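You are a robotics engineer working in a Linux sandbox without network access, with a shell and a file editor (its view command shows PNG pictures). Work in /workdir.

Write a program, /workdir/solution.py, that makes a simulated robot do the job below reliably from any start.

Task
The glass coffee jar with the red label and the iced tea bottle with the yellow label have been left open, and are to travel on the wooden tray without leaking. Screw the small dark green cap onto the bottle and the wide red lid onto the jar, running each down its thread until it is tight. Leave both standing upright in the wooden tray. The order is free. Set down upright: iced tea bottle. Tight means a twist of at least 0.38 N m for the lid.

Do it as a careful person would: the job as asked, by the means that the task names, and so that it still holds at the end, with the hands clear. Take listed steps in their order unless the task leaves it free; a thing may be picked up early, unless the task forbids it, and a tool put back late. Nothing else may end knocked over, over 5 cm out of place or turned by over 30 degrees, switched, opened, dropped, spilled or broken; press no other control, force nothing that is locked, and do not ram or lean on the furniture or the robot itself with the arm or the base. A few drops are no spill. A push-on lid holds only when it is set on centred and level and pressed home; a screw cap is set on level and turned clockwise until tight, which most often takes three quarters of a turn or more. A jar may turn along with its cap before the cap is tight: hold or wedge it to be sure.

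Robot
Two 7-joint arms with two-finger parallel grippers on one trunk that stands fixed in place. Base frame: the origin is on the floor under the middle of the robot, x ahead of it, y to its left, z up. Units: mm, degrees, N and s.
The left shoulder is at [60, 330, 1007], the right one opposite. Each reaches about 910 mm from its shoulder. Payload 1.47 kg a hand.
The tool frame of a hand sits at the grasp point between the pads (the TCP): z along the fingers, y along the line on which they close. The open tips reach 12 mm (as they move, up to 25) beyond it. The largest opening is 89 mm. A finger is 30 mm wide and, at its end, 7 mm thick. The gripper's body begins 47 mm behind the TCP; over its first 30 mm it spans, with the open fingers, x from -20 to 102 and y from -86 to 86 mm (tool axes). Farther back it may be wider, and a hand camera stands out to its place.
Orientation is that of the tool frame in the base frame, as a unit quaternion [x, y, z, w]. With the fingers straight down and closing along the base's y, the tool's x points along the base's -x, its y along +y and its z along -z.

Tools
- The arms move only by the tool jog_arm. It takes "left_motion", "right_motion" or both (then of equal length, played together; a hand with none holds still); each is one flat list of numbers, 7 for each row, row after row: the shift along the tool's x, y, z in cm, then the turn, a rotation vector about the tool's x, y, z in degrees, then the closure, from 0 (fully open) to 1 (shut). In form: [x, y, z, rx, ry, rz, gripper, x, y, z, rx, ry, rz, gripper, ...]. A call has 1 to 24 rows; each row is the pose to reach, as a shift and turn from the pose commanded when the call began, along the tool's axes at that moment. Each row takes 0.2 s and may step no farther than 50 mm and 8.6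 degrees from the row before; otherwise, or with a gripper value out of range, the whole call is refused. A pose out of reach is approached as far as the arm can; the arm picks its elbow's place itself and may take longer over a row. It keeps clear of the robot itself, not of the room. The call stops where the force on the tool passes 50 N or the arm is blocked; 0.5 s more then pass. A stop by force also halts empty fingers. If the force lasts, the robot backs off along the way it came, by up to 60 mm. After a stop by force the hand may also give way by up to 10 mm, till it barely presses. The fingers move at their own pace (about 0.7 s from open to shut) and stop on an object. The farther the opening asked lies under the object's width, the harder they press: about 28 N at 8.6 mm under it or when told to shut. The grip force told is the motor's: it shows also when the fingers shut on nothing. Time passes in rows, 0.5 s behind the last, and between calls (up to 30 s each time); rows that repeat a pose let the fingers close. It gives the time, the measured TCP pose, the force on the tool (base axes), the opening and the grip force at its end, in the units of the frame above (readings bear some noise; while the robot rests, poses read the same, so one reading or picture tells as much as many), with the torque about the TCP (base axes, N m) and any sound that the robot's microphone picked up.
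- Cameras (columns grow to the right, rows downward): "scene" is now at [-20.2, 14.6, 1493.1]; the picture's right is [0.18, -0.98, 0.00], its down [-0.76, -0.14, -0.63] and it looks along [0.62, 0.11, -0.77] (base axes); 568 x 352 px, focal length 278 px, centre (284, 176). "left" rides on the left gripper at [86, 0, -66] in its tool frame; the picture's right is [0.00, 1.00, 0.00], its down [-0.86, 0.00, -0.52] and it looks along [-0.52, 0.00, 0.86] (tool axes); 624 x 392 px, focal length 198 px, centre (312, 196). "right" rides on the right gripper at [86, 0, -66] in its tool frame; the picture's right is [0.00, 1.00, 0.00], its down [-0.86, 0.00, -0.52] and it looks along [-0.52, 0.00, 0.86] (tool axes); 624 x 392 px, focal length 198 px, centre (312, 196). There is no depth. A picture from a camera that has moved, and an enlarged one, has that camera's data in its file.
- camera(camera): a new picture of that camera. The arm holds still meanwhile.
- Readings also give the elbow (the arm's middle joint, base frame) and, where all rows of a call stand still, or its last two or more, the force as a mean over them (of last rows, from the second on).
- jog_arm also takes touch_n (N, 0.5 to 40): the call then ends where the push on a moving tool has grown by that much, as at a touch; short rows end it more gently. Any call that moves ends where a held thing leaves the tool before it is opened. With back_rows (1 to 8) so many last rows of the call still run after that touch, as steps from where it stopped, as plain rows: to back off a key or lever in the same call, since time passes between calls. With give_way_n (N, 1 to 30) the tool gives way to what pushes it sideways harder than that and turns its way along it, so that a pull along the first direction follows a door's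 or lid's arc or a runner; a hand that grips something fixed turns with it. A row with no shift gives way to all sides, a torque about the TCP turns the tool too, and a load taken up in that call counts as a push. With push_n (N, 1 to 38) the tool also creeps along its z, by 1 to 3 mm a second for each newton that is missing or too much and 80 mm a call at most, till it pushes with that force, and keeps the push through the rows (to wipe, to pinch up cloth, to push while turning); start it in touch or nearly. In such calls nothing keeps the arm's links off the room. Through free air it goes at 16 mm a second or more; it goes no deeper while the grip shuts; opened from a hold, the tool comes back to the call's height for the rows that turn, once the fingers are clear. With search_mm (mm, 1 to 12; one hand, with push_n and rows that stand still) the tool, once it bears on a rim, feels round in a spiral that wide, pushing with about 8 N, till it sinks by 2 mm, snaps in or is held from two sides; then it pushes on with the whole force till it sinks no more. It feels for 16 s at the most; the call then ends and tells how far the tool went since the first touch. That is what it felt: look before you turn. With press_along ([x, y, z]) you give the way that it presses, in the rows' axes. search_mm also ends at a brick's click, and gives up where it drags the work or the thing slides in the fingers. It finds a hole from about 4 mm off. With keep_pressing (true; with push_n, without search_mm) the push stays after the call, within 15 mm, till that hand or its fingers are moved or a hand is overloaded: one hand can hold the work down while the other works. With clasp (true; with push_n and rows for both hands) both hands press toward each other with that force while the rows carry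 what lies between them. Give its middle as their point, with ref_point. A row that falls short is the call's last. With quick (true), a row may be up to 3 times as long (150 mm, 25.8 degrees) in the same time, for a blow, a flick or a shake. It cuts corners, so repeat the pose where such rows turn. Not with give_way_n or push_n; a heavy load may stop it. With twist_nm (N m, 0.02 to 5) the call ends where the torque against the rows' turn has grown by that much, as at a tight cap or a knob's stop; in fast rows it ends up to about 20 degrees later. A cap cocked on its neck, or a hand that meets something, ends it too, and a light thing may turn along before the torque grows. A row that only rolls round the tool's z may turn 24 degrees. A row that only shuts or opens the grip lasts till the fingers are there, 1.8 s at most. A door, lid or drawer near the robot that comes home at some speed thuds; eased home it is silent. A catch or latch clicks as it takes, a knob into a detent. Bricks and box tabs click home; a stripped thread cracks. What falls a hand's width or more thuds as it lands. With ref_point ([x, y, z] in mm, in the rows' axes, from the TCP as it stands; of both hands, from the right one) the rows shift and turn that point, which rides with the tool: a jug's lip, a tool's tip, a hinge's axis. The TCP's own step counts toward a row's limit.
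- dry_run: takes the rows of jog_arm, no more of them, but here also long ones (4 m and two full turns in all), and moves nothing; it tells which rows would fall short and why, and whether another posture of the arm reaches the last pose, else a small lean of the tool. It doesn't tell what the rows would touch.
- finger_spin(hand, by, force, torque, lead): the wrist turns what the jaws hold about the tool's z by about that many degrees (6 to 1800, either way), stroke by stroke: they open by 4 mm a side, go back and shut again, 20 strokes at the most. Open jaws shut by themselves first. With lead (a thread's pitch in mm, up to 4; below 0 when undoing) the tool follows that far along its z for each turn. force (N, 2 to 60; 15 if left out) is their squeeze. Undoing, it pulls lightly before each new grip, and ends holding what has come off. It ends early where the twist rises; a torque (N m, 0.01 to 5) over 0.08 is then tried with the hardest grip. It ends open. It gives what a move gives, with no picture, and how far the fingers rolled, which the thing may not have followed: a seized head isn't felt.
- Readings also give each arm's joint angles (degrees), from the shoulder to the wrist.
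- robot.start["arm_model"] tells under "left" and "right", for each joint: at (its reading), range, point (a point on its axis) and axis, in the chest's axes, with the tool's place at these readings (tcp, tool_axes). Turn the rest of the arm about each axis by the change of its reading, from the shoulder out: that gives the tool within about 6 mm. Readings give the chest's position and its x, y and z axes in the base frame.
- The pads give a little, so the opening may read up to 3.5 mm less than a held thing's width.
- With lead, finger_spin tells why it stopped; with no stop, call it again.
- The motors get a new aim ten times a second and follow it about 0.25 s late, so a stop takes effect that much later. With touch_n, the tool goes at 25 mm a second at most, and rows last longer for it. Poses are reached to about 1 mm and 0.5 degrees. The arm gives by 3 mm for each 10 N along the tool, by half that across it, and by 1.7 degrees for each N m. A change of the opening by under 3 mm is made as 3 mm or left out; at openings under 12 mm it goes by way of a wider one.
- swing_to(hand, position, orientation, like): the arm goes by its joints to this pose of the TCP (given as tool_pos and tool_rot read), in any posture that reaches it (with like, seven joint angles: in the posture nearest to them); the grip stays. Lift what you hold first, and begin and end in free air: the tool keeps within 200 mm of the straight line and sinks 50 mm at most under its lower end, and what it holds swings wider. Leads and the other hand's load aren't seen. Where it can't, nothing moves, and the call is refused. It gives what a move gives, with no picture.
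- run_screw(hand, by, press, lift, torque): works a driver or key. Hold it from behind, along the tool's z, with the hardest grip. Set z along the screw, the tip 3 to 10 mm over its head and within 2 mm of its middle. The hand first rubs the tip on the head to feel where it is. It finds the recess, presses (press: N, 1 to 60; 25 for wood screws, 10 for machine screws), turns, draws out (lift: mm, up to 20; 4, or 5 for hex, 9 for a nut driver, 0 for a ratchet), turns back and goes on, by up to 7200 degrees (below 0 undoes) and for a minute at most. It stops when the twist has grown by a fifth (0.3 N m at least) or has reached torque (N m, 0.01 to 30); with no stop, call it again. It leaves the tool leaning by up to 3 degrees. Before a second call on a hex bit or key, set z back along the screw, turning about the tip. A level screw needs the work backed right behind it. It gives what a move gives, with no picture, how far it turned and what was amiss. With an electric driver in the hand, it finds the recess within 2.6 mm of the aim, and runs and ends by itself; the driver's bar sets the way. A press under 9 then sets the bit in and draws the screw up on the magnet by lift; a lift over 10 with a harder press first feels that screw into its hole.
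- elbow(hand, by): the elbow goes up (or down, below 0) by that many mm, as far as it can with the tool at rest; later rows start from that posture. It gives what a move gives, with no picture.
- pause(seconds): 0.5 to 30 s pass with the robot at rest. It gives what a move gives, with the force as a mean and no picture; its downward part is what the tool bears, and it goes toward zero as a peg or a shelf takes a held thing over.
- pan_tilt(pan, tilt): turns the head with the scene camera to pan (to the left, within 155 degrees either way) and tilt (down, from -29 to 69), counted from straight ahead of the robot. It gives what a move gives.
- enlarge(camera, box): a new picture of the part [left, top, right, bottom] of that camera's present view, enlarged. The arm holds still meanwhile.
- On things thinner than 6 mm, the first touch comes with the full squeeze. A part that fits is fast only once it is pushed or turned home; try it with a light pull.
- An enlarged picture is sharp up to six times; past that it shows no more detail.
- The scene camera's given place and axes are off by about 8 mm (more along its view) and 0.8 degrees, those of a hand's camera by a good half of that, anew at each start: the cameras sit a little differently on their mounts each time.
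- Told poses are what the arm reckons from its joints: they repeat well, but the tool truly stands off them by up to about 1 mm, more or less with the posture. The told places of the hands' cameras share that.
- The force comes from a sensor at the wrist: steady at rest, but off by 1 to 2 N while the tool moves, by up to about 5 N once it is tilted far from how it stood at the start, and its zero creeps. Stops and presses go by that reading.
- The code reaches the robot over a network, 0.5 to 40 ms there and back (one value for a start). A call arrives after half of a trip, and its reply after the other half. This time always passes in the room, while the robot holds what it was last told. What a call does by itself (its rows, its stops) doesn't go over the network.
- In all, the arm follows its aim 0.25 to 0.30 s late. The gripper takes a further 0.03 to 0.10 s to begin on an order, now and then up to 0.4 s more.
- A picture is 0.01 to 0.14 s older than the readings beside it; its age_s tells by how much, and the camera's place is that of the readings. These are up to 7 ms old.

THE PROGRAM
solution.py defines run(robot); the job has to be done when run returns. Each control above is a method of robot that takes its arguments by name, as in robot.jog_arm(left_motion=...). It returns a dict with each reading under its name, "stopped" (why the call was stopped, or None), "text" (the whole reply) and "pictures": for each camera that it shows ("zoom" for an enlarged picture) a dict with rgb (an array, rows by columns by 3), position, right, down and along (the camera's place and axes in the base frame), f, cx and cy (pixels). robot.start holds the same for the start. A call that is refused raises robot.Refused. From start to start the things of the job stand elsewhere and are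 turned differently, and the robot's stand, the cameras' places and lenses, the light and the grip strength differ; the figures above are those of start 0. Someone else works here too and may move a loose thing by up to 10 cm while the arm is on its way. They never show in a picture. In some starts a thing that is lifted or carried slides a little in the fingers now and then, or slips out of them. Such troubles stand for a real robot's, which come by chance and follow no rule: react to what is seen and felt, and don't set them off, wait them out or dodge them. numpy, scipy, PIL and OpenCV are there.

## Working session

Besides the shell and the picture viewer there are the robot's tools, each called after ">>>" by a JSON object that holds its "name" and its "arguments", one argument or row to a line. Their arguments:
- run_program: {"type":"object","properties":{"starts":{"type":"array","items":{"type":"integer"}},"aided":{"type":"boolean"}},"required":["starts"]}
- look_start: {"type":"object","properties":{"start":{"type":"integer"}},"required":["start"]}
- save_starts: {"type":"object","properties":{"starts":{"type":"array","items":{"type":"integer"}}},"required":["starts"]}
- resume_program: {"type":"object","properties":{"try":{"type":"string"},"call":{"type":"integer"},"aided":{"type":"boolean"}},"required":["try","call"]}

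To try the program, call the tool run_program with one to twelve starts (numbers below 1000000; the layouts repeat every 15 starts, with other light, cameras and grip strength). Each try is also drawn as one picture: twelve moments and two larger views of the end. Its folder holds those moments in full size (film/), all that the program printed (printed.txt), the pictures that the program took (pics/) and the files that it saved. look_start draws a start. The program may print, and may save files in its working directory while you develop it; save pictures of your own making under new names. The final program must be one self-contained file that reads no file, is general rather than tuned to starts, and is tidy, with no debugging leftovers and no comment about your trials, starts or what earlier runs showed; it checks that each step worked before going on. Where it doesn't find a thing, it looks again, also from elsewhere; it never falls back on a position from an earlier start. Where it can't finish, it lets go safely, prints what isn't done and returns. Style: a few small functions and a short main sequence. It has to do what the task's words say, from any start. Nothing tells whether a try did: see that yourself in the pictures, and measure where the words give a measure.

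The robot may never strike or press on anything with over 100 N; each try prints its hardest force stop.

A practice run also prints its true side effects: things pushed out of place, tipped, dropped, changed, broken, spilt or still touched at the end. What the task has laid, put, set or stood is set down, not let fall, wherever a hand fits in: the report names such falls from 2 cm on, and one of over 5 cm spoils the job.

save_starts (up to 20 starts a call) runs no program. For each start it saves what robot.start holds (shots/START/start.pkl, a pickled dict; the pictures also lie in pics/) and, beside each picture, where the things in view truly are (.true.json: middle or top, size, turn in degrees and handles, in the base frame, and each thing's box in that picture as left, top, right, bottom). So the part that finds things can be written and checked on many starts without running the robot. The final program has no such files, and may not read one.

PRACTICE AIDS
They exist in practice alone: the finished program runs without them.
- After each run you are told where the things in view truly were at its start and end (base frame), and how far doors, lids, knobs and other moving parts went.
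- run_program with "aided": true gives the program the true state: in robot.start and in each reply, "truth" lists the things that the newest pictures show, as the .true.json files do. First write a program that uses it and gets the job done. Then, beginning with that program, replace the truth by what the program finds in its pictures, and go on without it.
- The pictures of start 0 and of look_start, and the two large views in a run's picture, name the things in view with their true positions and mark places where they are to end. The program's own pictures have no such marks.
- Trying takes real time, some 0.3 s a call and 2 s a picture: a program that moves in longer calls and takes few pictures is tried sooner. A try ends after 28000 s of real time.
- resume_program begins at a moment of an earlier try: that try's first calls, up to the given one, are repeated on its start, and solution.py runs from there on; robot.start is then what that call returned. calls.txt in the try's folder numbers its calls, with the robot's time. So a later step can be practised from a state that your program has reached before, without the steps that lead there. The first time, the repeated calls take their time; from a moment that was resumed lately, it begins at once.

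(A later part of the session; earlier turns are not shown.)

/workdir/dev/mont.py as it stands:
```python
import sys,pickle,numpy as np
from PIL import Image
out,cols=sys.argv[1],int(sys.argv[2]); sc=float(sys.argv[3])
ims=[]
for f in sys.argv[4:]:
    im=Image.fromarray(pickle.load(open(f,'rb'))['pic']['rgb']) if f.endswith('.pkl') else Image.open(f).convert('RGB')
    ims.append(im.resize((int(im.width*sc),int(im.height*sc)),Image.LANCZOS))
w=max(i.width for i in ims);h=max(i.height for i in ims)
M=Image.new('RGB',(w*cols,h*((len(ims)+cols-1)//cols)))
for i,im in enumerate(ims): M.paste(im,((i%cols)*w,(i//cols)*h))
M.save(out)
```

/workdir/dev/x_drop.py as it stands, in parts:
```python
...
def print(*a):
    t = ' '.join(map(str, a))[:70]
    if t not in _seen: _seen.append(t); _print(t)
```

>>> {"name": "run_program", "arguments": {
  "starts": [189,190,191,192,193,194,195,196]
}}

```text
start 189: the program ran to its end; ended at 435 s after 299 calls; force stops 0; side effects: none; picture: runs/039_start189/film.png
truly, at the start (base frame, mm): iced tea bottle middle [370.0, -149.0, 1001.0], turned 47.0 degrees; coffee jar middle [443.0, -20.0, 981.0], turned 115.0 degrees; tray top [760.0, -92.0, 909.0], turned -90.0 degrees; lid middle [440.0, 128.0, 913.0], turned -90.0 degrees
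truly, at the end (base frame, mm): iced tea bottle middle [692.0, -231.0, 1010.0], turned 26.0 degrees; coffee jar middle [687.0, -77.0, 990.0], turned 91.0 degrees; tray top [760.0, -92.0, 909.0], turned -90.0 degrees; lid middle [692.0, -231.0, 1108.0], turned 8.0 degrees; sponge middle [650.0, 310.0, 916.0]
truly, parts that move: spray bottle trigger turns from 0 (shut) to 20 (open) degrees: -0 at the start, -0 to -0 on the way, -0 at the end
iced tea bottle: tight at 0.61 N m, in the tray
coffee jar: tight at 0.61 N m, in the tray

start 190: the program ran to its end; ended at 433 s after 292 calls; force stops 0; side effects: none; picture: runs/039_start190/film.png
truly, at the start (base frame, mm): iced tea bottle middle [479.0, -190.0, 1001.0], turned -16.0 degrees; coffee jar middle [463.0, 72.0, 981.0], turned -157.0 degrees; tray top [806.0, -114.0, 909.0], turned 19.0 degrees; lid middle [390.0, -270.0, 907.0], turned -90.0 degrees; lid middle [452.0, 170.0, 913.0], turned -90.0 degrees
truly, at the end (base frame, mm): iced tea bottle middle [700.0, -223.0, 1010.0], turned -26.0 degrees; coffee jar middle [665.0, -79.0, 990.0], turned -179.0 degrees; tray top [806.0, -114.0, 909.0], turned 18.0 degrees; lid middle [700.0, -223.0, 1108.0], turned 143.0 degrees; sponge middle [600.0, 310.0, 916.0]; lid middle [665.0, -79.0, 1063.0], turned -63.0 degrees
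truly, parts that move: spray bottle trigger turns from 0 (shut) to 20 (open) degrees: -0 at the start, -0 to -0 on the way, -0 at the end
iced tea bottle: tight at 0.64 N m, in the tray
coffee jar: tight at 0.60 N m, in the tray

start 191: the program ran to its end; ended at 418 s after 284 calls; force stops 0; side effects: none; picture: runs/039_start191/film.png
truly, at the start (base frame, mm): iced tea bottle middle [414.0, -124.0, 1001.0], turned 57.0 degrees; coffee jar middle [384.0, 34.0, 981.0], turned -19.0 degrees; tray top [736.0, -43.0, 909.0], turned -83.0 degrees; lid middle [454.0, 170.0, 913.0], turned -90.0 degrees; lid middle [390.0, -270.0, 907.0], turned -90.0 degrees; sponge middle [600.0, 310.0, 916.0]
truly, at the end (base frame, mm): iced tea bottle middle [679.0, -180.0, 1010.0], turned 40.0 degrees; coffee jar middle [669.0, -38.0, 990.0], turned -43.0 degrees; tray top [736.0, -43.0, 909.0], turned -83.0 degrees; lid middle [679.0, -180.0, 1108.0], turned -3.0 degrees; sponge middle [600.0, 310.0, 916.0]
truly, parts that move: spray bottle trigger turns from 0 (shut) to 20 (open) degrees: -0 at the start, -0 to -0 on the way, -0 at the end
iced tea bottle: tight at 0.58 N m, in the tray
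coffee jar: tight at 0.62 N m, in the tray

start 192: the program ran to its end; ended at 421 s after 292 calls; force stops 0; side effects: none; picture: runs/039_start192/film.png
truly, at the start (base frame, mm): iced tea bottle middle [408.0, -42.0, 1001.0], turned -116.0 degrees; coffee jar middle [525.0, 193.0, 981.0], turned -3.0 degrees; tray top [743.0, 92.0, 909.0], turned -92.0 degrees; lid middle [440.0, -170.0, 907.0], turned -90.0 degrees; lid middle [397.0, 270.0, 913.0], turned -90.0 degrees
truly, at the end (base frame, mm): iced tea bottle middle [672.0, -39.0, 1010.0], turned -131.0 degrees; coffee jar middle [665.0, 154.0, 990.0], turned -12.0 degrees; tray top [743.0, 92.0, 909.0], turned -92.0 degrees; lid middle [665.0, 154.0, 1063.0], turned 33.0 degrees; spray bottle trigger middle [789.0, 445.0, 1125.0], turned to -0.0 degrees (shut 0.0, open 20.0); sponge middle [650.0, 410.0, 916.0]
truly, parts that move: spray bottle trigger turns from 0 (shut) to 20 (open) degrees: -0 at the start, -0 to -0 on the way, -0 at the end
iced tea bottle: tight at 0.57 N m, in the tray
coffee jar: tight at 0.61 N m, in the tray

start 193: the program ran to its end; ended at 499 s after 335 calls; force stops 0; side effects: none; picture: runs/039_start193/film.png
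truly, at the start (base frame, mm): iced tea bottle middle [459.0, -60.0, 1001.0], turned -84.0 degrees; coffee jar middle [571.0, 132.0, 981.0], turned -119.0 degrees; tray top [823.0, 50.0, 909.0], turned -90.0 degrees; lid middle [440.0, -170.0, 907.0], turned -90.0 degrees
truly, at the end (base frame, mm): iced tea bottle middle [746.0, -80.0, 1010.0], turned -100.0 degrees; coffee jar middle [750.0, 40.0, 990.0], turned -136.0 degrees; tray top [823.0, 50.0, 909.0], turned -90.0 degrees; sponge middle [650.0, 410.0, 916.0]
truly, parts that move: spray bottle trigger turns from 0 (shut) to 20 (open) degrees: -0 at the start, -0 to -0 on the way, -0 at the end
coffee jar: the red lid does not seat
iced tea bottle: tight at 0.54 N m, in the tray
coffee jar: tight at 0.62 N m, in the tray

start 194: the program ran to its end; ended at 422 s after 293 calls; force stops 0; side effects: none; picture: runs/039_start194/film.png
truly, at the start (base frame, mm): iced tea bottle middle [372.0, -60.0, 1001.0], turned -165.0 degrees; coffee jar middle [420.0, 77.0, 981.0], turned -67.0 degrees; tray top [734.0, 25.0, 909.0], turned 3.0 degrees; lid middle [382.0, 220.0, 913.0], turned -90.0 degrees; lid middle [440.0, -220.0, 907.0], turned -90.0 degrees
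truly, at the end (base frame, mm): iced tea bottle middle [611.0, -52.0, 1010.0], turned 178.0 degrees; coffee jar middle [609.0, 87.0, 990.0], turned -78.0 degrees; tray top [734.0, 25.0, 909.0], turned 3.0 degrees; spray bottle trigger middle [774.0, 395.0, 1125.0], turned to -0.0 degrees (shut 0.0, open 20.0); lid middle [609.0, 87.0, 1063.0], turned -30.0 degrees; lid middle [611.0, -52.0, 1108.0], turned 1.0 degrees; sponge middle [650.0, 360.0, 916.0]; spray bottle middle [762.0, 360.0, 1035.0], turned -110.0 degrees
truly, parts that move: spray bottle trigger turns from 0 (shut) to 20 (open) degrees: -0 at the start, -0 to -0 on the way, -0 at the end
iced tea bottle: tight at 0.67 N m, in the tray
coffee jar: tight at 0.64 N m, in the tray

start 195: the program ran to its end; ended at 442 s after 305 calls; force stops 0; side effects: none; picture: runs/039_start195/film.png
truly, at the start (base frame, mm): iced tea bottle middle [549.0, -119.0, 1001.0], turned 117.0 degrees; coffee jar middle [544.0, 20.0, 981.0], turned 59.0 degrees; tray top [780.0, -50.0, 909.0], turned -90.0 degrees; lid middle [460.0, 170.0, 913.0], turned -90.0 degrees
truly, at the end (base frame, mm): iced tea bottle middle [709.0, -181.0, 1010.0], turned 106.0 degrees; coffee jar middle [717.0, -24.0, 990.0], turned 45.0 degrees; tray top [780.0, -50.0, 909.0], turned -90.0 degrees; lid middle [709.0, -181.0, 1108.0], turned 57.0 degrees
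truly, parts that move: spray bottle trigger turns from 0 (shut) to 20 (open) degrees: -0 at the start, -0 to -0 on the way, -0 at the end
iced tea bottle: tight at 0.47 N m, in the tray
coffee jar: tight at 0.62 N m, in the tray

start 196: the program ran to its end; ended at 431 s after 300 calls; force stops 0; side effects: none; picture: runs/039_start196/film.png
truly, at the start (base frame, mm): iced tea bottle middle [520.0, -113.0, 1001.0], turned -158.0 degrees; coffee jar middle [502.0, 78.0, 981.0], turned -115.0 degrees; tray top [827.0, -73.0, 909.0], turned 6.0 degrees; lid middle [440.0, -220.0, 907.0], turned -90.0 degrees; lid middle [539.0, 220.0, 913.0], turned -90.0 degrees
truly, at the end (base frame, mm): iced tea bottle middle [708.0, -153.0, 1010.0], turned -168.0 degrees; coffee jar middle [715.0, -14.0, 990.0], turned -134.0 degrees; tray top [827.0, -73.0, 909.0], turned 6.0 degrees; lid middle [708.0, -153.0, 1108.0], turned 14.0 degrees; sponge middle [650.0, 360.0, 916.0]
truly, parts that move: spray bottle trigger turns from 0 (shut) to 20 (open) degrees: -0 at the start, -0 to -0 on the way, -0 at the end
iced tea bottle: tight at 0.47 N m, in the tray
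coffee jar: tight at 0.61 N m, in the tray
```

```bash
cd /workdir; grep -oh "\['[^]]*\]" runs/039_*/log.txt | sed 's/[0-9.]\+/N/g' | sort | uniq -c | sort -rn | head -8 | cut -c1-220; grep -B12 -A12 "does not seat" runs/039_start193/log.txt | sed 's/ q \[.*//' | cut -c1-260
```

```text
    140 ['left_mean force: [-N, N, N]
    129 ['left_mean force: [-N, -N, N]
    124 ['left_mean force: [N, -N, N]
     96 ['left_mean force: [N, -N, -N]
     84 ['left_mean force: [N, N, N]
     59 ['left_mean force: [-N, N, -N]
     53 ['left_mean force: [N, N, -N]
     38 ['left_mean force: [-N, -N, -N]
>> bring_cap
#182 t=265.1 jog l 8  [ 571.6  133.3 1171.6] F [ 0.  -0.2  0.1] T 0.0 gap 65.1 27.8 
#183 picture d028 left bring_cap
   FIND red lid [ 571.7  132.6 1150.4] q=0.57  shift [ 0.1 -0.7  1.3]
#184 t=268.1 jog l 2  [ 570.   130.8 1090.9] F [ 0.   0.1 -0.1] T 0.01 gap 64.0 24.9 
#185 t=268.8 jog l 1  [ 571.3  133.2 1092.5] F [ 0.1  0.2 -0.2] T 0.0 gap 64.0 25.0 
#186 t=269.6 jog l 1  [ 571.3  132.9 1092.5] F [-0.1  0.  -0.2] T 0.0 gap 64.0 25.3 
#187 t=270.3 jog l 1  [ 570.2  133.1 1092.5] F [-0.2  0.1 -0.2] T 0.0 gap 64.0 25.0 
>> seat_cap
#188 t=272.8 jog l 12 {'touch_n': 3} [ 570.1  132.6 1070.8] F [-0.3  0.4  0.7] T 0.01 gap 64.0 24.6 ["stopped in row 10 (left hand): the force on the tool changed by as much as was asked; the commanded pose now lies on the row's line, as far along as t"]
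#189 t=273.9 jog l 5 {'touch_n': 3} [ 570.2  132.3 1070.3] F [-0.4 -0.3 -0.3] T -0.01 gap 64.0 25.1 ["stopped in row 3 (left hand): the force on the tool changed by as much as was asked; the commanded pose now lies on the row's line, as far along as th"]
#190 t=292.2 jog l 2 {'push_n': 8, 'search_mm': 5} [ 570.8  135.5 1050.4] F [ -7.5 -10.4   8.2] T 0.0 gap 64.0 24.7 ['left_mean force: [-0.35, -1.76, 7.25]', 'right_mean force: [-0.8, 1.44, 0.4]', 'the left tool went since the first touch: [0.7, 3.8, -0.9]']
!! seat_cap Trouble('the red lid does not seat')
>> clear_up
#191 t=293.2 jog l 13 {'touch_n': 4} [ 570.8  135.6 1050.4] F [ 0.  -0.9  0. ] T 0.01 gap 64.0 24.4 ["stopped in row 2 (left hand): the force on the tool changed by as much as was asked; the commanded pose now lies on the row's line, as far along as th"]
#192 t=294.1 jog l 1  [ 570.8  135.6 1050.4] F [ 0.   0.2 -0.1] T 0.0 gap 88.8 0.1 ['left_mean force: [0.04, -0.05, -0.05]', 'right_mean force: [-1.54, 0.65, -0.03]']
#193 t=294.8 jog l 1  [ 570.8  135.6 1050.4] F [ 0.   0.1 -0.1] T 0.0 gap 88.8 0.0 ['left_mean force: [0.08, 0.11, -0.08]', 'right_mean force: [-1.51, 0.32, -0.01]']
#194 t=296.5 jog l 4  [ 571.4  136.1 1190.1] F [ 0.   0.3 -0.1] T 0.0 gap 88.8 0.2 
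#195 t=299.2 jog l 10  [ 399.1  380.  1250.6] F [0.2 0.3 1. ] T -0.01 gap 88.8 0.0 
#196 t=300.1 swi l 0 {'hand': 'left'} [ 400.3  379.7 1250.3] F [0.  0.2 0.7] T 0.0 gap 88.8 0.1 
#197 t=301.1 jog r 1  [570.9 135.6 998.6] F [-1.   0.3 -0.2] T 0.02 gap 88.8 0.1 ['left_mean force: [-0.09, 0.36, 0.67]', 'right_mean force: [-1.09, 0.27, -0.3]']
#198 t=302.6 jog r 5  [471.9 123.4 999. ] F [-1.3  0.2 -0.2] T 0.02 gap 88.8 0.1 
#199 t=304.2 jog r 5  [ 471.7  122.7 1170.4] F [-1.   0.   0.2] T 0.06 gap 88.8 0.1 
#200 t=305.9 jog r 6  [ 480.4 -100.5 1248.6] F [-1.1  0.8  0.1] T -0.07 gap 88.8 0.0 
#201 t=309.6 swi r 0 {'hand': 'right'} [ 399.8 -380.2 1249.8] F [-0.2 -0.4 -0.5] T 0.04 gap 88.8 0.0 
```

```bash
cd /workdir; grep -ohi "sound[^']*\|thud[^']*\|crack[^']*\|click[^']*\|heard[^']*" runs/039_*/log.txt | sort | uniq -c; echo "(end of sounds)"; grep -oh "'[a-z][^']*'" runs/039_*/log.txt | grep -v "mean force\|touch_n\|push_n\|search_mm\|twist_nm\|'hand'\|'left'\|'right'" | sed 's/-\?[0-9.]\+/N/g' | cut -c1-90 | sort | uniq -c | sort -rn | head; awk '/does not seat/{f=1} f' runs/039_start193/log.txt | grep -A7 ">> bring_cap" | sed 's/ q \[.*//; s/\[.left_mean.*//' | cut -c1-120 | head -14; python dev/logstat.py 039 | head -8 | sed 's/<[^>]*>//g; s/  */ /g' | cut -c1-100; cp dev/main.py dev/main_v9.py; cp dev/main.py solution.py; tail -32 solution.py
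```

```text
(end of sounds)
      8 'tilt'
      8 'stopped in row N (right hand): the torque grew by the amount asked; the commanded pose is
      8 'stopped in row N (left hand): the torque grew by the amount asked; the commanded pose is 
      8 'pan'
      4 'the left tool went since the first touch: [N, N, N]'
      3 'stopped in row N (left hand): it sank and bears again, or is held from two sides; the com
      1 'the red lid does not seat'
>> bring_cap
#221 t=340.5 jog l 10  [ 569.5  135.9 1170.7] F [-0.2 -0.2  0. ] T 0.0 gap 88.8 0.0 
#222 t=342.0 jog l 1  [ 569.4  135.7 1170.8] F [-0.2 -0.2 -0.1] T 0.0 gap 88.8 0.1 
#223 picture d034 left bring_cap
   FIND red lid [ 572.1  136.3 1045. ] q=0.51  shift [ 1.9  1.  -6.6]
#224 t=347.9 jog l 11 {'touch_n': 6} [ 573.   136.6 1066.9] F [0.2 0.  0.5] T 0.0 gap 88.8 0.1 
#225 t=349.6 jog l 1  [ 572.8  136.9 1067.2] F [ 0.2  1.  -0.2] T 0.0 gap 64.5 28.2 
>> seat_cap
start189 g24 seat 221.7 <['left_mean force: [1.12, -0.74, -0.36]', '
start190 g28 seat 221.6 <['left_mean force: [-0.07, 0.47, 0.2]', 'ri
start191 g29 seat 220.8 <['left_mean force: [0.78, 0.59, -0.38]', 'r
start192 g29 seat 221.8 <['left_mean force: [-0.95, -0.79, 0.84]', '
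start193 g29 seat 221.2 <['left_mean force: [-0.02, 0.87, 1.78]', 'r
start194 g28 seat 221.5 <['left_mean force: [-0.14, -0.11, 0.32]', '
start195 g29 seat 221.5 <['left_mean force: [-0.58, -0.24, 0.15]', '
start196 g29 seat 220.8 <['left_mean force: [-3.29, 0.51, -0.14]', '
    if not job.stowed:
        last = all(other.stowed for other in bench.jobs if other is not job)
        (carry_by_body if last else carry_by_cap)(bench, job, foot, tray)


def finish(bench, job):
    job.stowed = False
    for _ in range(16):
        try:
            next_step(bench, job)
        except Trouble as trouble:
            print(f'{job.vessel.name}: {trouble}')
            if isinstance(trouble, Stuck):
                return
        finally:
            retry(3, clear_up, job)
        if job.stowed:
            return


def run(robot):
    bench = Bench(robot)
    try:
        bench.prepare()
        for job in bench.jobs * 2:  # the second round looks whether the first one's work holds
            finish(bench, job)
    except Trouble as trouble:
        print(trouble)
    for job in bench.jobs:
        print(f'{job.vessel.name}:',
              f'tight at {job.reached:.2f} N m,' if job.closed else 'NOT closed tight,',
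              'in the tray' if job.stowed else 'NOT in the tray')
```

>>> {"name": "run_program", "arguments": {
  "starts": [197,198,199,200,201,202,203,204,205,206,207,208]
}}

```text
start 197: the program ran to its end; ended at 475 s after 320 calls; force stops 0; side effects: coffee jar tipped; picture: runs/040_start197/film.png
truly, at the start (base frame, mm): iced tea bottle middle [407.0, -137.0, 1001.0], turned -142.0 degrees; coffee jar middle [393.0, 90.0, 981.0], turned 41.0 degrees; tray top [754.0, -10.0, 909.0], turned 112.0 degrees; lid middle [408.0, 220.0, 913.0], turned -90.0 degrees; lid middle [440.0, -220.0, 907.0], turned -90.0 degrees
truly, at the end (base frame, mm): iced tea bottle middle [738.0, -161.0, 1010.0], turned -160.0 degrees; coffee jar middle [563.0, 106.0, 40.0], turned 2.0 degrees; tray top [754.0, -10.0, 909.0], turned 112.0 degrees; sponge middle [650.0, 360.0, 916.0]; spray bottle trigger middle [800.0, 395.0, 1125.0], turned to -0.0 degrees (shut 0.0, open 20.0); lid middle [738.0, -161.0, 1108.0], turned 71.0 degrees
truly, parts that move: spray bottle trigger turns from 0 (shut) to 20 (open) degrees: -0 at the start, -0 to -0 on the way, -0 at the end
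coffee jar: right arm: stopped in row 5 (right hand): the held thing left the tool; the commanded pose is now the measured one
coffee jar: the coffee jar is nowhere to be seen
coffee jar: the coffee jar is nowhere to be seen
iced tea bottle: tight at 0.49 N m, in the tray
coffee jar: tight at 0.61 N m, NOT in the tray

start 198: the program ran to its end; ended at 456 s after 290 calls; force stops 0; side effects: none; picture: runs/040_start198/film.png
truly, at the start (base frame, mm): iced tea bottle middle [431.0, -19.0, 1001.0], turned 23.0 degrees; coffee jar middle [572.0, 181.0, 981.0], turned 102.0 degrees; tray top [787.0, 50.0, 909.0], turned -90.0 degrees; lid middle [390.0, -170.0, 907.0], turned -90.0 degrees; lid middle [467.0, 270.0, 913.0], turned -90.0 degrees
truly, at the end (base frame, mm): iced tea bottle middle [715.0, -80.0, 1010.0], turned 4.0 degrees; coffee jar middle [710.0, 86.0, 990.0], turned 92.0 degrees; tray top [787.0, 50.0, 909.0], turned -90.0 degrees; sponge middle [600.0, 410.0, 916.0]
truly, parts that move: spray bottle trigger turns from 0 (shut) to 20 (open) degrees: -0 at the start, -0 to -0 on the way, -0 at the end
iced tea bottle: tight at 0.51 N m, in the tray
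coffee jar: tight at 0.60 N m, in the tray

start 199: the program ran to its end; ended at 442 s after 301 calls; force stops 0; side effects: none; picture: runs/040_start199/film.png
truly, at the start (base frame, mm): iced tea bottle middle [463.0, -23.0, 1001.0], turned -148.0 degrees; coffee jar middle [549.0, 164.0, 981.0], turned -111.0 degrees; tray top [806.0, 38.0, 909.0], turned -93.0 degrees; lid middle [490.0, -220.0, 907.0], turned -90.0 degrees
truly, at the end (base frame, mm): iced tea bottle middle [723.0, -91.0, 1010.0], turned -167.0 degrees; coffee jar middle [738.0, 62.0, 990.0], turned -128.0 degrees; tray top [806.0, 38.0, 909.0], turned -93.0 degrees; sponge middle [700.0, 360.0, 916.0]
truly, parts that move: spray bottle trigger turns from 0 (shut) to 20 (open) degrees: -0 at the start, -0 to -0 on the way, -0 at the end
iced tea bottle: tight at 0.63 N m, in the tray
coffee jar: tight at 0.64 N m, in the tray

start 200: the program ran to its end; ended at 459 s after 311 calls; force stops 0; side effects: none; picture: runs/040_start200/film.png
truly, at the start (base frame, mm): iced tea bottle middle [557.0, -110.0, 1001.0], turned -147.0 degrees; coffee jar middle [529.0, 20.0, 981.0], turned -174.0 degrees; tray top [817.0, -90.0, 909.0], turned -91.0 degrees; lid middle [440.0, -270.0, 907.0], turned -90.0 degrees; lid middle [543.0, 170.0, 913.0], turned -90.0 degrees
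truly, at the end (base frame, mm): iced tea bottle middle [750.0, -216.0, 1010.0], turned -162.0 degrees; coffee jar middle [762.0, -74.0, 990.0], turned 168.0 degrees; tray top [817.0, -90.0, 909.0], turned -91.0 degrees; lid middle [750.0, -216.0, 1108.0], turned 15.0 degrees; sponge middle [650.0, 310.0, 916.0]
truly, parts that move: spray bottle trigger turns from 0 (shut) to 20 (open) degrees: -0 at the start, -0 to -0 on the way, -0 at the end
coffee jar: left arm: stopped in row 6 (left hand): the held thing left the tool; the commanded pose is now the measured one
iced tea bottle: tight at 0.66 N m, in the tray
coffee jar: tight at 0.60 N m, in the tray

start 201: the program ran to its end; ended at 424 s after 290 calls; force stops 0; side effects: none; picture: runs/040_start201/film.png
truly, at the start (base frame, mm): iced tea bottle middle [528.0, -80.0, 1001.0], turned 95.0 degrees; coffee jar middle [541.0, 41.0, 981.0], turned -170.0 degrees; tray top [798.0, 0.0, 909.0], turned -90.0 degrees; lid middle [478.0, 220.0, 913.0], turned -90.0 degrees; lid middle [440.0, -220.0, 907.0], turned -90.0 degrees
truly, at the end (base frame, mm): iced tea bottle middle [721.0, -134.0, 1010.0], turned 81.0 degrees; coffee jar middle [715.0, 44.0, 990.0], turned 179.0 degrees; tray top [798.0, 0.0, 909.0], turned -90.0 degrees; sponge middle [650.0, 360.0, 916.0]; lid middle [721.0, -134.0, 1108.0], turned 23.0 degrees
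truly, parts that move: spray bottle trigger turns from 0 (shut) to 20 (open) degrees: -0 at the start, -0 to -0 on the way, -0 at the end
iced tea bottle: tight at 0.67 N m, in the tray
coffee jar: tight at 0.63 N m, in the tray

start 202: the program ran to its end; ended at 431 s after 282 calls; force stops 0; side effects: none; picture: runs/040_start202/film.png
truly, at the start (base frame, mm): iced tea bottle middle [433.0, -85.0, 1001.0], turned 45.0 degrees; coffee jar middle [431.0, 145.0, 981.0], turned -3.0 degrees; tray top [793.0, -4.0, 909.0], turned 180.0 degrees; lid middle [440.0, 266.0, 913.0], turned -90.0 degrees; lid middle [440.0, -220.0, 907.0], turned -90.0 degrees
truly, at the end (base frame, mm): iced tea bottle middle [660.0, -70.0, 1010.0], turned 34.0 degrees; coffee jar middle [665.0, 65.0, 990.0], turned -22.0 degrees; tray top [793.0, -4.0, 909.0], turned 180.0 degrees; sponge middle [650.0, 360.0, 916.0]; lid middle [660.0, -70.0, 1108.0], turned -20.0 degrees; lid middle [665.0, 65.0, 1063.0], turned -37.0 degrees
truly, parts that move: spray bottle trigger turns from 0 (shut) to 20 (open) degrees: -0 at the start, -0 to -0 on the way, -0 at the end
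iced tea bottle: tight at 0.66 N m, in the tray
coffee jar: tight at 0.62 N m, in the tray

start 203: the program ran to its end; ended at 434 s after 296 calls; force stops 0; side effects: none; picture: runs/040_start203/film.png
truly, at the start (base frame, mm): iced tea bottle middle [528.0, -81.0, 1001.0], turned -159.0 degrees; coffee jar middle [440.0, 151.0, 981.0], turned -141.0 degrees; tray top [760.0, 41.0, 909.0], turned -90.0 degrees; lid middle [440.0, -220.0, 907.0], turned -90.0 degrees; lid middle [440.0, 261.0, 913.0], turned -90.0 degrees
truly, at the end (base frame, mm): iced tea bottle middle [687.0, -89.0, 1010.0], turned -168.0 degrees; coffee jar middle [691.0, 98.0, 990.0], turned -160.0 degrees; tray top [760.0, 41.0, 909.0], turned -90.0 degrees; sponge middle [650.0, 360.0, 916.0]; lid middle [687.0, -89.0, 1108.0], turned 12.0 degrees; lid middle [691.0, 98.0, 1063.0], turned -45.0 degrees
truly, parts that move: spray bottle trigger turns from 0 (shut) to 20 (open) degrees: -0 at the start, -0 to -0 on the way, -0 at the end
iced tea bottle: tight at 0.54 N m, in the tray
coffee jar: tight at 0.60 N m, in the tray

start 204: the program ran to its end; ended at 417 s after 290 calls; force stops 0; side effects: none; picture: runs/040_start204/film.png
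truly, at the start (base frame, mm): iced tea bottle middle [370.0, -149.0, 1001.0], turned 47.0 degrees; coffee jar middle [443.0, -20.0, 981.0], turned 115.0 degrees; tray top [760.0, -92.0, 909.0], turned -90.0 degrees; lid middle [440.0, 128.0, 913.0], turned -90.0 degrees; sponge middle [650.0, 310.0, 916.0]
truly, at the end (base frame, mm): iced tea bottle middle [692.0, -231.0, 1010.0], turned 25.0 degrees; coffee jar middle [698.0, -77.0, 990.0], turned 92.0 degrees; tray top [760.0, -92.0, 909.0], turned -90.0 degrees; lid middle [692.0, -231.0, 1108.0], turned -3.0 degrees; sponge middle [650.0, 310.0, 916.0]
truly, parts that move: spray bottle trigger turns from 0 (shut) to 20 (open) degrees: -0 at the start, -0 to -0 on the way, -0 at the end
right arm: it found no way there; nothing moved; trying again
iced tea bottle: tight at 0.65 N m, in the tray
coffee jar: tight at 0.60 N m, in the tray

start 205: the program ran to its end; ended at 710 s after 453 calls; force stops 0; side effects: none; picture: runs/040_start205/film.png
truly, at the start (base frame, mm): iced tea bottle middle [479.0, -190.0, 1001.0], turned -16.0 degrees; coffee jar middle [463.0, 72.0, 981.0], turned -157.0 degrees; tray top [806.0, -114.0, 909.0], turned 19.0 degrees; lid middle [452.0, 170.0, 913.0], turned -90.0 degrees; lid middle [390.0, -270.0, 907.0], turned -90.0 degrees
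truly, at the end (base frame, mm): iced tea bottle middle [705.0, -223.0, 1010.0], turned -26.0 degrees; coffee jar middle [671.0, -98.0, 990.0], turned -179.0 degrees; tray top [806.0, -114.0, 909.0], turned 18.0 degrees; lid middle [705.0, -223.0, 1108.0], turned -82.0 degrees; sponge middle [600.0, 310.0, 916.0]; lid middle [671.0, -98.0, 1063.0], turned 119.0 degrees
truly, parts that move: spray bottle trigger turns from 0 (shut) to 20 (open) degrees: -0 at the start, -0 to -0 on the way, -0 at the end
iced tea bottle: right arm: stopped in row 18 (right hand): the held thing left the tool; the commanded pose is now the measured one
iced tea bottle: right arm: stopped in row 6 (right hand): the held thing left the tool; the commanded pose is now the measured one
iced tea bottle: the green cap lay upside down
coffee jar: left arm: stopped in row 16 (left hand): the held thing left the tool; the commanded pose is now the measured one
coffee jar: left arm: stopped in row 11 (left hand): the held thing left the tool; the commanded pose is now the measured one
iced tea bottle: tight at 0.62 N m, in the tray
coffee jar: tight at 0.62 N m, in the tray

start 206: the program ran to its end; ended at 416 s after 281 calls; force stops 0; side effects: none; picture: runs/040_start206/film.png
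truly, at the start (base frame, mm): iced tea bottle middle [414.0, -124.0, 1001.0], turned 57.0 degrees; coffee jar middle [384.0, 34.0, 981.0], turned -19.0 degrees; tray top [736.0, -43.0, 909.0], turned -83.0 degrees; lid middle [454.0, 170.0, 913.0], turned -90.0 degrees; sponge middle [600.0, 310.0, 916.0]; lid middle [390.0, -270.0, 907.0], turned -90.0 degrees
truly, at the end (base frame, mm): iced tea bottle middle [680.0, -181.0, 1010.0], turned 41.0 degrees; coffee jar middle [659.0, -23.0, 990.0], turned -40.0 degrees; tray top [736.0, -43.0, 909.0], turned -83.0 degrees; lid middle [680.0, -181.0, 1108.0], turned 2.0 degrees; sponge middle [600.0, 310.0, 916.0]
truly, parts that move: spray bottle trigger turns from 0 (shut) to 20 (open) degrees: -0 at the start, -0 to -0 on the way, -0 at the end
iced tea bottle: tight at 0.57 N m, in the tray
coffee jar: tight at 0.60 N m, in the tray

start 207: the program ran to its end; ended at 422 s after 288 calls; force stops 0; side effects: none; picture: runs/040_start207/film.png
truly, at the start (base frame, mm): iced tea bottle middle [408.0, -42.0, 1001.0], turned -116.0 degrees; coffee jar middle [525.0, 193.0, 981.0], turned -3.0 degrees; tray top [743.0, 92.0, 909.0], turned -92.0 degrees; lid middle [397.0, 270.0, 913.0], turned -90.0 degrees; lid middle [440.0, -170.0, 907.0], turned -90.0 degrees
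truly, at the end (base frame, mm): iced tea bottle middle [673.0, -41.0, 1010.0], turned -132.0 degrees; coffee jar middle [673.0, 135.0, 990.0], turned -14.0 degrees; tray top [743.0, 92.0, 909.0], turned -92.0 degrees; lid middle [673.0, 135.0, 1063.0], turned 32.0 degrees; spray bottle trigger middle [789.0, 445.0, 1125.0], turned to -0.0 degrees (shut 0.0, open 20.0); sponge middle [650.0, 410.0, 916.0]
truly, parts that move: spray bottle trigger turns from 0 (shut) to 20 (open) degrees: -0 at the start, -0 to -0 on the way, -0 at the end
iced tea bottle: tight at 0.70 N m, in the tray
coffee jar: tight at 0.60 N m, in the tray

start 208: the program ran to its end; ended at 425 s after 293 calls; force stops 0; side effects: none; picture: runs/040_start208/film.png
truly, at the start (base frame, mm): iced tea bottle middle [459.0, -60.0, 1001.0], turned -84.0 degrees; coffee jar middle [571.0, 132.0, 981.0], turned -119.0 degrees; tray top [823.0, 50.0, 909.0], turned -90.0 degrees; lid middle [503.0, 270.0, 913.0], turned -90.0 degrees; lid middle [440.0, -170.0, 907.0], turned -90.0 degrees
truly, at the end (base frame, mm): iced tea bottle middle [750.0, -84.0, 1010.0], turned -101.0 degrees; coffee jar middle [742.0, 66.0, 990.0], turned -135.0 degrees; tray top [823.0, 50.0, 909.0], turned -90.0 degrees; sponge middle [650.0, 410.0, 916.0]
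truly, parts that move: spray bottle trigger turns from 0 (shut) to 20 (open) degrees: -0 at the start, -0 to -0 on the way, -0 at the end
iced tea bottle: tight at 0.68 N m, in the tray
coffee jar: tight at 0.61 N m, in the tray
```

View /workdir/runs/040_start197/film.png

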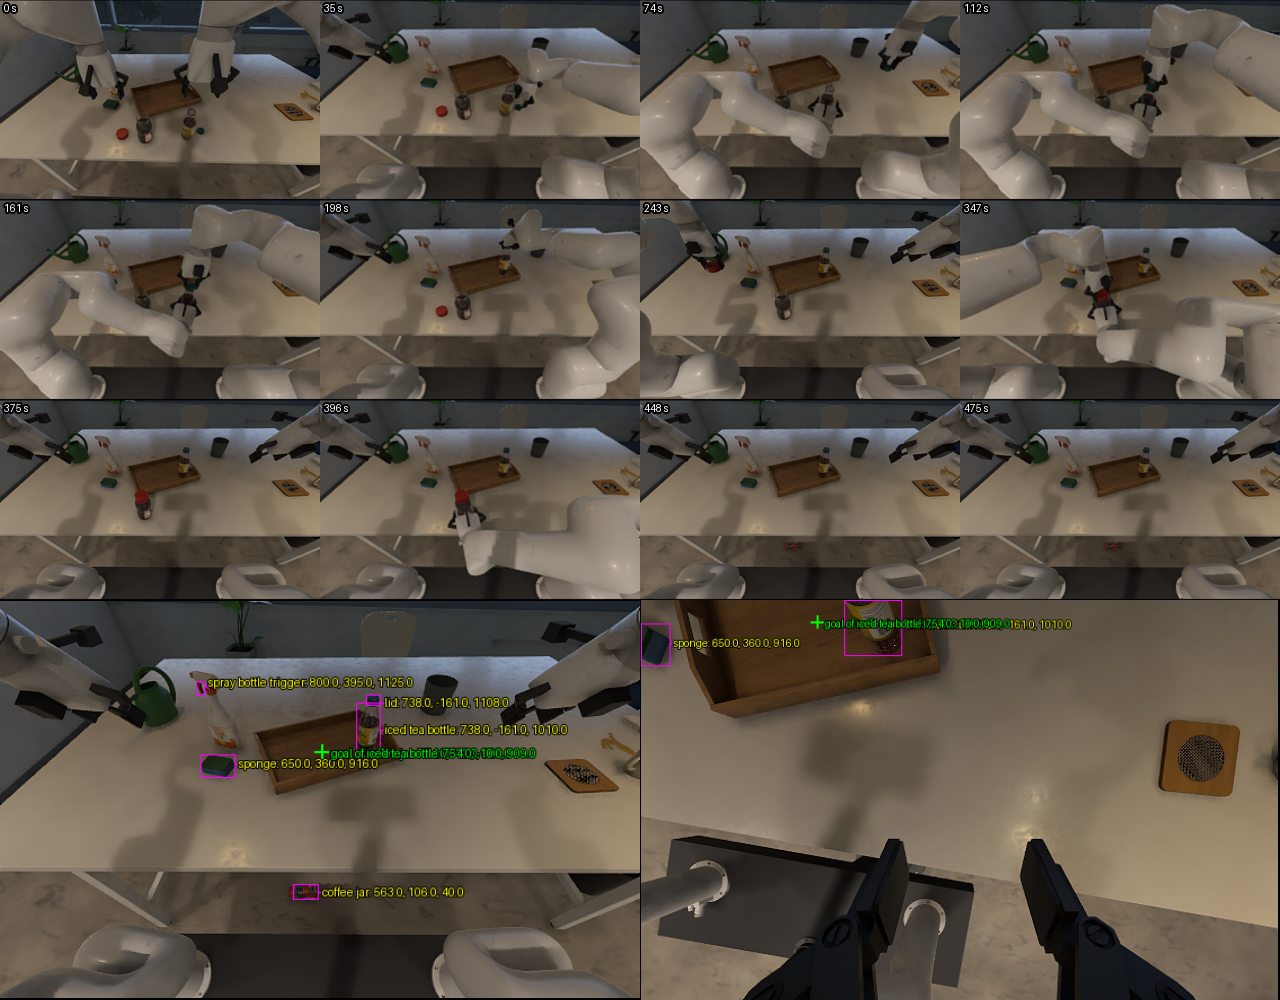

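```bash
cd /workdir; tail -62 runs/040_start197/calls.txt | head -32 | tr '\n' ';'; ls runs/040_start197/film; ls runs/040_start197/pics | tail -44 | grep png | tr '\n' ' '
```

```text
259 399.7 s jog_arm;260 402.5 s jog_arm;261 403.3 s jog_arm;262 404.0 s jog_arm;263 404.8 s jog_arm;264 405.8 s jog_arm;265 407.3 s jog_arm;266 407.3 s camera;267 408.9 s jog_arm;268 411.0 s jog_arm;269 411.7 s jog_arm;270 412.5 s jog_arm;271 413.3 s swing_to;272 416.2 s jog_arm;273 417.4 s jog_arm;274 418.9 s jog_arm;275 423.0 s swing_to;276 423.0 s camera;277 425.4 s jog_arm;278 425.4 s camera;279 427.8 s jog_arm;280 427.8 s camera;281 429.9 s jog_arm;282 429.9 s camera;283 433.5 s jog_arm;284 434.5 s swing_to;285 436.1 s jog_arm;286 436.1 s camera;287 438.4 s jog_arm;288 438.5 s camera;289 441.4 s jog_arm;290 441.4 s camera;00_0s.png
01_35s.png
02_74s.png
03_112s.png
04_161s.png
05_198s.png
06_243s.png
07_347s.png
08_375s.png
09_396s.png
10_448s.png
11_475s.png
281_scene.png 282_scene.png 286_right.png 289_right.png 292_right.png 303_scene.png 313_scene.png 315_left.png 317_left.png 319_left.png 323_right.png 325_right.png 327_right.png 334_scene.png 335_scene.png 339_scene.png 341_left.png 343_left.png 345_left.png 349_right.png 351_right.png 353_right.png 
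```

```bash
cd /workdir; for r in 032_start160 035_start167 035_start173; do echo == $r; grep -B3 -A9 -m1 "stow Trouble" runs/$r/log.txt | grep "^#" | sed 's/ q \[.*//' | cut -c1-100 | head -8; done; grep -l "stow\|bring_over" runs/02[6-9]*/log.txt runs/03[01]*/log.txt | wc -l; sed -n 1,40p dev/x_body2.py; cat dev/main.py dev/wrap.py > solution.py
```

```text
== 032_start160
#386 t=590.2 jog r 4  [ 462.7   71.3 1071.8] F [-2.8 -2.5  0.4] T 0.32 gap 65.1 28.0 
#387 t=591.0 jog l 1  [ 400.2  379.7 1250.5] F [0.4 0.7 0. ] T -0.06 gap 88.9 0.1 
#388 t=591.7 jog l 1  [ 400.1  379.7 1250.5] F [ 0.4  0.6 -0.1] T -0.04 gap 88.9 0.0 
#389 t=592.4 swi l 0 {'hand': 'left'} [ 400.1  379.7 1250.5] F [0.4 0.6 0. ] T -0.05 gap 88.9 0.0 
#390 t=593.6 jog r 1  [ 462.6   71.  1071.8] F [-2.8 -2.5  0.2] T 0.3 gap 88.9 0.1 
#391 t=595.5 jog r 3  [ 462.7   71.2 1169.3] F [-2.6 -2.4  0.1] T 0.29 gap 88.9 0.0 
#392 t=597.8 jog r 5  [ 479.7  -99.1 1250.6] F [-2.8 -2.5  0.8] T 0.22 gap 88.9 0.0 
#393 t=602.6 swi r 0 {'hand': 'right'} [ 399.8 -380.3 1250.1] F [-1.1 -0.7  0.7] T 0.03 gap 88.9 0.1
== 035_start167
#265 t=396.8 jog r 4  [ 395.2   89.  1074.8] F [-0.7  0.9  2.2] T -0.19 gap 65.1 28.4 
#266 t=397.5 jog l 1  [ 399.9  380.1 1249.5] F [ 0.2  0.1 -0.2] T -0.03 gap 88.7 0.1 
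#267 t=398.3 jog l 1  [ 400.   380.1 1249.5] F [0.1 0.1 0.1] T -0.04 gap 88.7 0.0 
#268 t=399.0 swi l 0 {'hand': 'left'} [ 400.   380.1 1249.5] F [0.1 0.1 0.1] T -0.04 gap 88.7 0.1 
#269 t=400.2 jog r 1  [ 395.1   89.1 1074.8] F [-0.8  0.6  0.7] T -0.18 gap 88.7 0.2 
#270 t=401.5 jog r 3  [ 394.4   89.  1170.2] F [-0.7  1.   1. ] T -0.24 gap 88.7 0.0 
#271 t=403.5 jog r 6  [ 480.4 -100.  1249.6] F [-1.   1.4  0.4] T -0.29 gap 88.7 0.0 
#272 t=407.5 swi r 0 {'hand': 'right'} [ 399.3 -379.6 1250.2] F [0.1 0.1 0.4] T -0.04 gap 88.7 0.0 
== 035_start173
#255 t=391.3 jog r 4  [ 440.7  151.3 1074.4] F [-0.8  1.   0.1] T -0.02 gap 65.2 22.6 
#256 t=392.6 jog l 1  [ 399.7  380.2 1249.9] F [0.6 0.6 0.5] T -0.06 gap 88.8 0.1 
#257 t=393.4 jog l 1  [ 399.7  380.2 1249.9] F [0.7 0.6 0.4] T -0.07 gap 88.8 0.1 
#258 t=394.2 swi l 0 {'hand': 'left'} [ 399.7  380.2 1249.9] F [0.7 0.8 0.4] T -0.07 gap 88.8 0.0 
#259 t=395.4 jog r 1  [ 440.6  151.2 1074.5] F [0.3 0.2 0. ] T 0.02 gap 88.8 0.0 
#260 t=396.5 jog r 3  [ 441.3  151.2 1169.8] F [0.6 0.1 0. ] T 0.06 gap 88.8 0.1 
#261 t=398.7 jog r 7  [ 478.9 -100.4 1249.3] F [0.3 0.2 0.3] T 0.03 gap 88.8 0.0 
#262 t=402.8 swi r 0 {'hand': 'right'} [ 399.9 -379.9 1249.8] F [0.5 0.2 0. ] T 0.01 gap 88.8 0.1 
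0

# DEV: close the jar, then lift it by the body several times
def run(robot):
    robot = _Robot(robot)
    bench = Bench(robot); bench.prepare(); job = bench.jobs[1]; hand = job.holder
    def lifts(bench, job, foot, tray):
        out = []
        retry(3, hold_vessel, bench, job); home = hand.place
        for i in range(12):
            try:
                for name, p in (('up', home + 76 * UP), ('out', home + 76 * UP - 80 * heading(hand.azimuth)), ('back', home + 76 * UP)):
                    hand.move(p, step=25)
                hand.move(home + 25 * UP)
                hand.lower(home - 5 * UP); out.append('%+.1f' % (hand.place[2] - home[2]))
                hand.grip(OPEN); hand.settle(home); hand.seize(JAR)
            except Trouble as t:
                out.append(f'{name} {t} {hand.place} gap {hand.read("finger_gap")}'); hand.look(); break
        raise Lost(' '.join(out))
    globals()['carry'] = lifts
    finish(bench, job)
```

>>> {"name": "run_program", "arguments": {
  "starts": [197]
}}

```text
start 197: the program ran to its end; ended at 445 s after 287 calls; force stops 0; side effects: none; picture: runs/041_start197/film.png
truly, at the start (base frame, mm): iced tea bottle middle [407.0, -137.0, 1001.0], turned -142.0 degrees; coffee jar middle [393.0, 90.0, 981.0], turned 41.0 degrees; tray top [754.0, -10.0, 909.0], turned 112.0 degrees; lid middle [408.0, 220.0, 913.0], turned -90.0 degrees; lid middle [440.0, -220.0, 907.0], turned -90.0 degrees
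truly, at the end (base frame, mm): iced tea bottle middle [737.0, -162.0, 1010.0], turned -161.0 degrees; coffee jar middle [689.0, -28.0, 990.0], turned 7.0 degrees; tray top [754.0, -10.0, 909.0], turned 112.0 degrees; sponge middle [650.0, 360.0, 916.0]; spray bottle trigger middle [800.0, 395.0, 1125.0], turned to -0.0 degrees (shut 0.0, open 20.0); lid middle [737.0, -162.0, 1108.0], turned 71.0 degrees
truly, parts that move: spray bottle trigger turns from 0 (shut) to 20 (open) degrees: -0 at the start, -0 to -0 on the way, -0 at the end
iced tea bottle: tight at 0.55 N m, in the tray
coffee jar: tight at 0.61 N m, in the tray
```

```bash
cd /workdir; cat > solution.py <<'E'
import numpy as np
def run(robot):
    s=robot.start
    print(s['text'][:200].split('\n')[0], s['stopped'], s['right_tool_pos'], s['right_finger_gap'], s['right_contact_force'], s['right_wrist_torque'])
    robot.camera(camera='right'); robot.camera(camera='scene'); robot.camera(camera='left')
E
```

```text
(no output)
```

>>> {"name": "resume_program", "arguments": {
  "try": "040_start197",
  "call": 268
}}

```text
start 197: the program ran to its end; ended at 413 s after 3 calls; force stops 0; side effects: coffee jar/cap is still touched; picture: runs/042_start197/film.png
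truly, at the start (base frame, mm): iced tea bottle middle [407.0, -137.0, 1001.0], turned -142.0 degrees; coffee jar middle [393.0, 90.0, 981.0], turned 41.0 degrees; tray top [754.0, -10.0, 909.0], turned 112.0 degrees; lid middle [408.0, 220.0, 913.0], turned -90.0 degrees; lid middle [440.0, -220.0, 907.0], turned -90.0 degrees
truly, at the end (base frame, mm): iced tea bottle middle [738.0, -161.0, 1010.0], turned -160.0 degrees; coffee jar middle [453.0, 58.0, 987.0], turned 31.0 degrees; tray top [754.0, -10.0, 909.0], turned 112.0 degrees; lid middle [474.0, 41.0, 1054.0], turned -8.0 degrees; wooden tray middle [754.0, -10.0, 931.0], turned 112.0 degrees; lid middle [738.0, -161.0, 1108.0], turned 71.0 degrees; sponge middle [650.0, 360.0, 916.0]; spray bottle trigger middle [800.0, 395.0, 1125.0], turned to -0.0 degrees (shut 0.0, open 20.0); spray bottle middle [788.0, 360.0, 1035.0], turned -110.0 degrees
truly, parts that move: spray bottle trigger turns from 0 (shut) to 20 (open) degrees: -0 at the start, -0 to -0 on the way, -0 at the end
time: 413.4 stopped in row 5 (right hand): the held thing left the tool; the commanded pose is now the measured one [490.0, 49.8, 1074.5] 52.5 [0.1, -0.1, 0.4] [-0.11, -0.08, -0.01]
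```

```bash
cd /workdir; ls runs/042_start197/pics; python dev/mont.py /tmp/m.png 2 1.1 $(ls runs/042_start197/pics/*.png | tail -3)
```

```text
309_right.json
309_right.png
310_scene.json
310_scene.png
311_left.json
311_left.png
```

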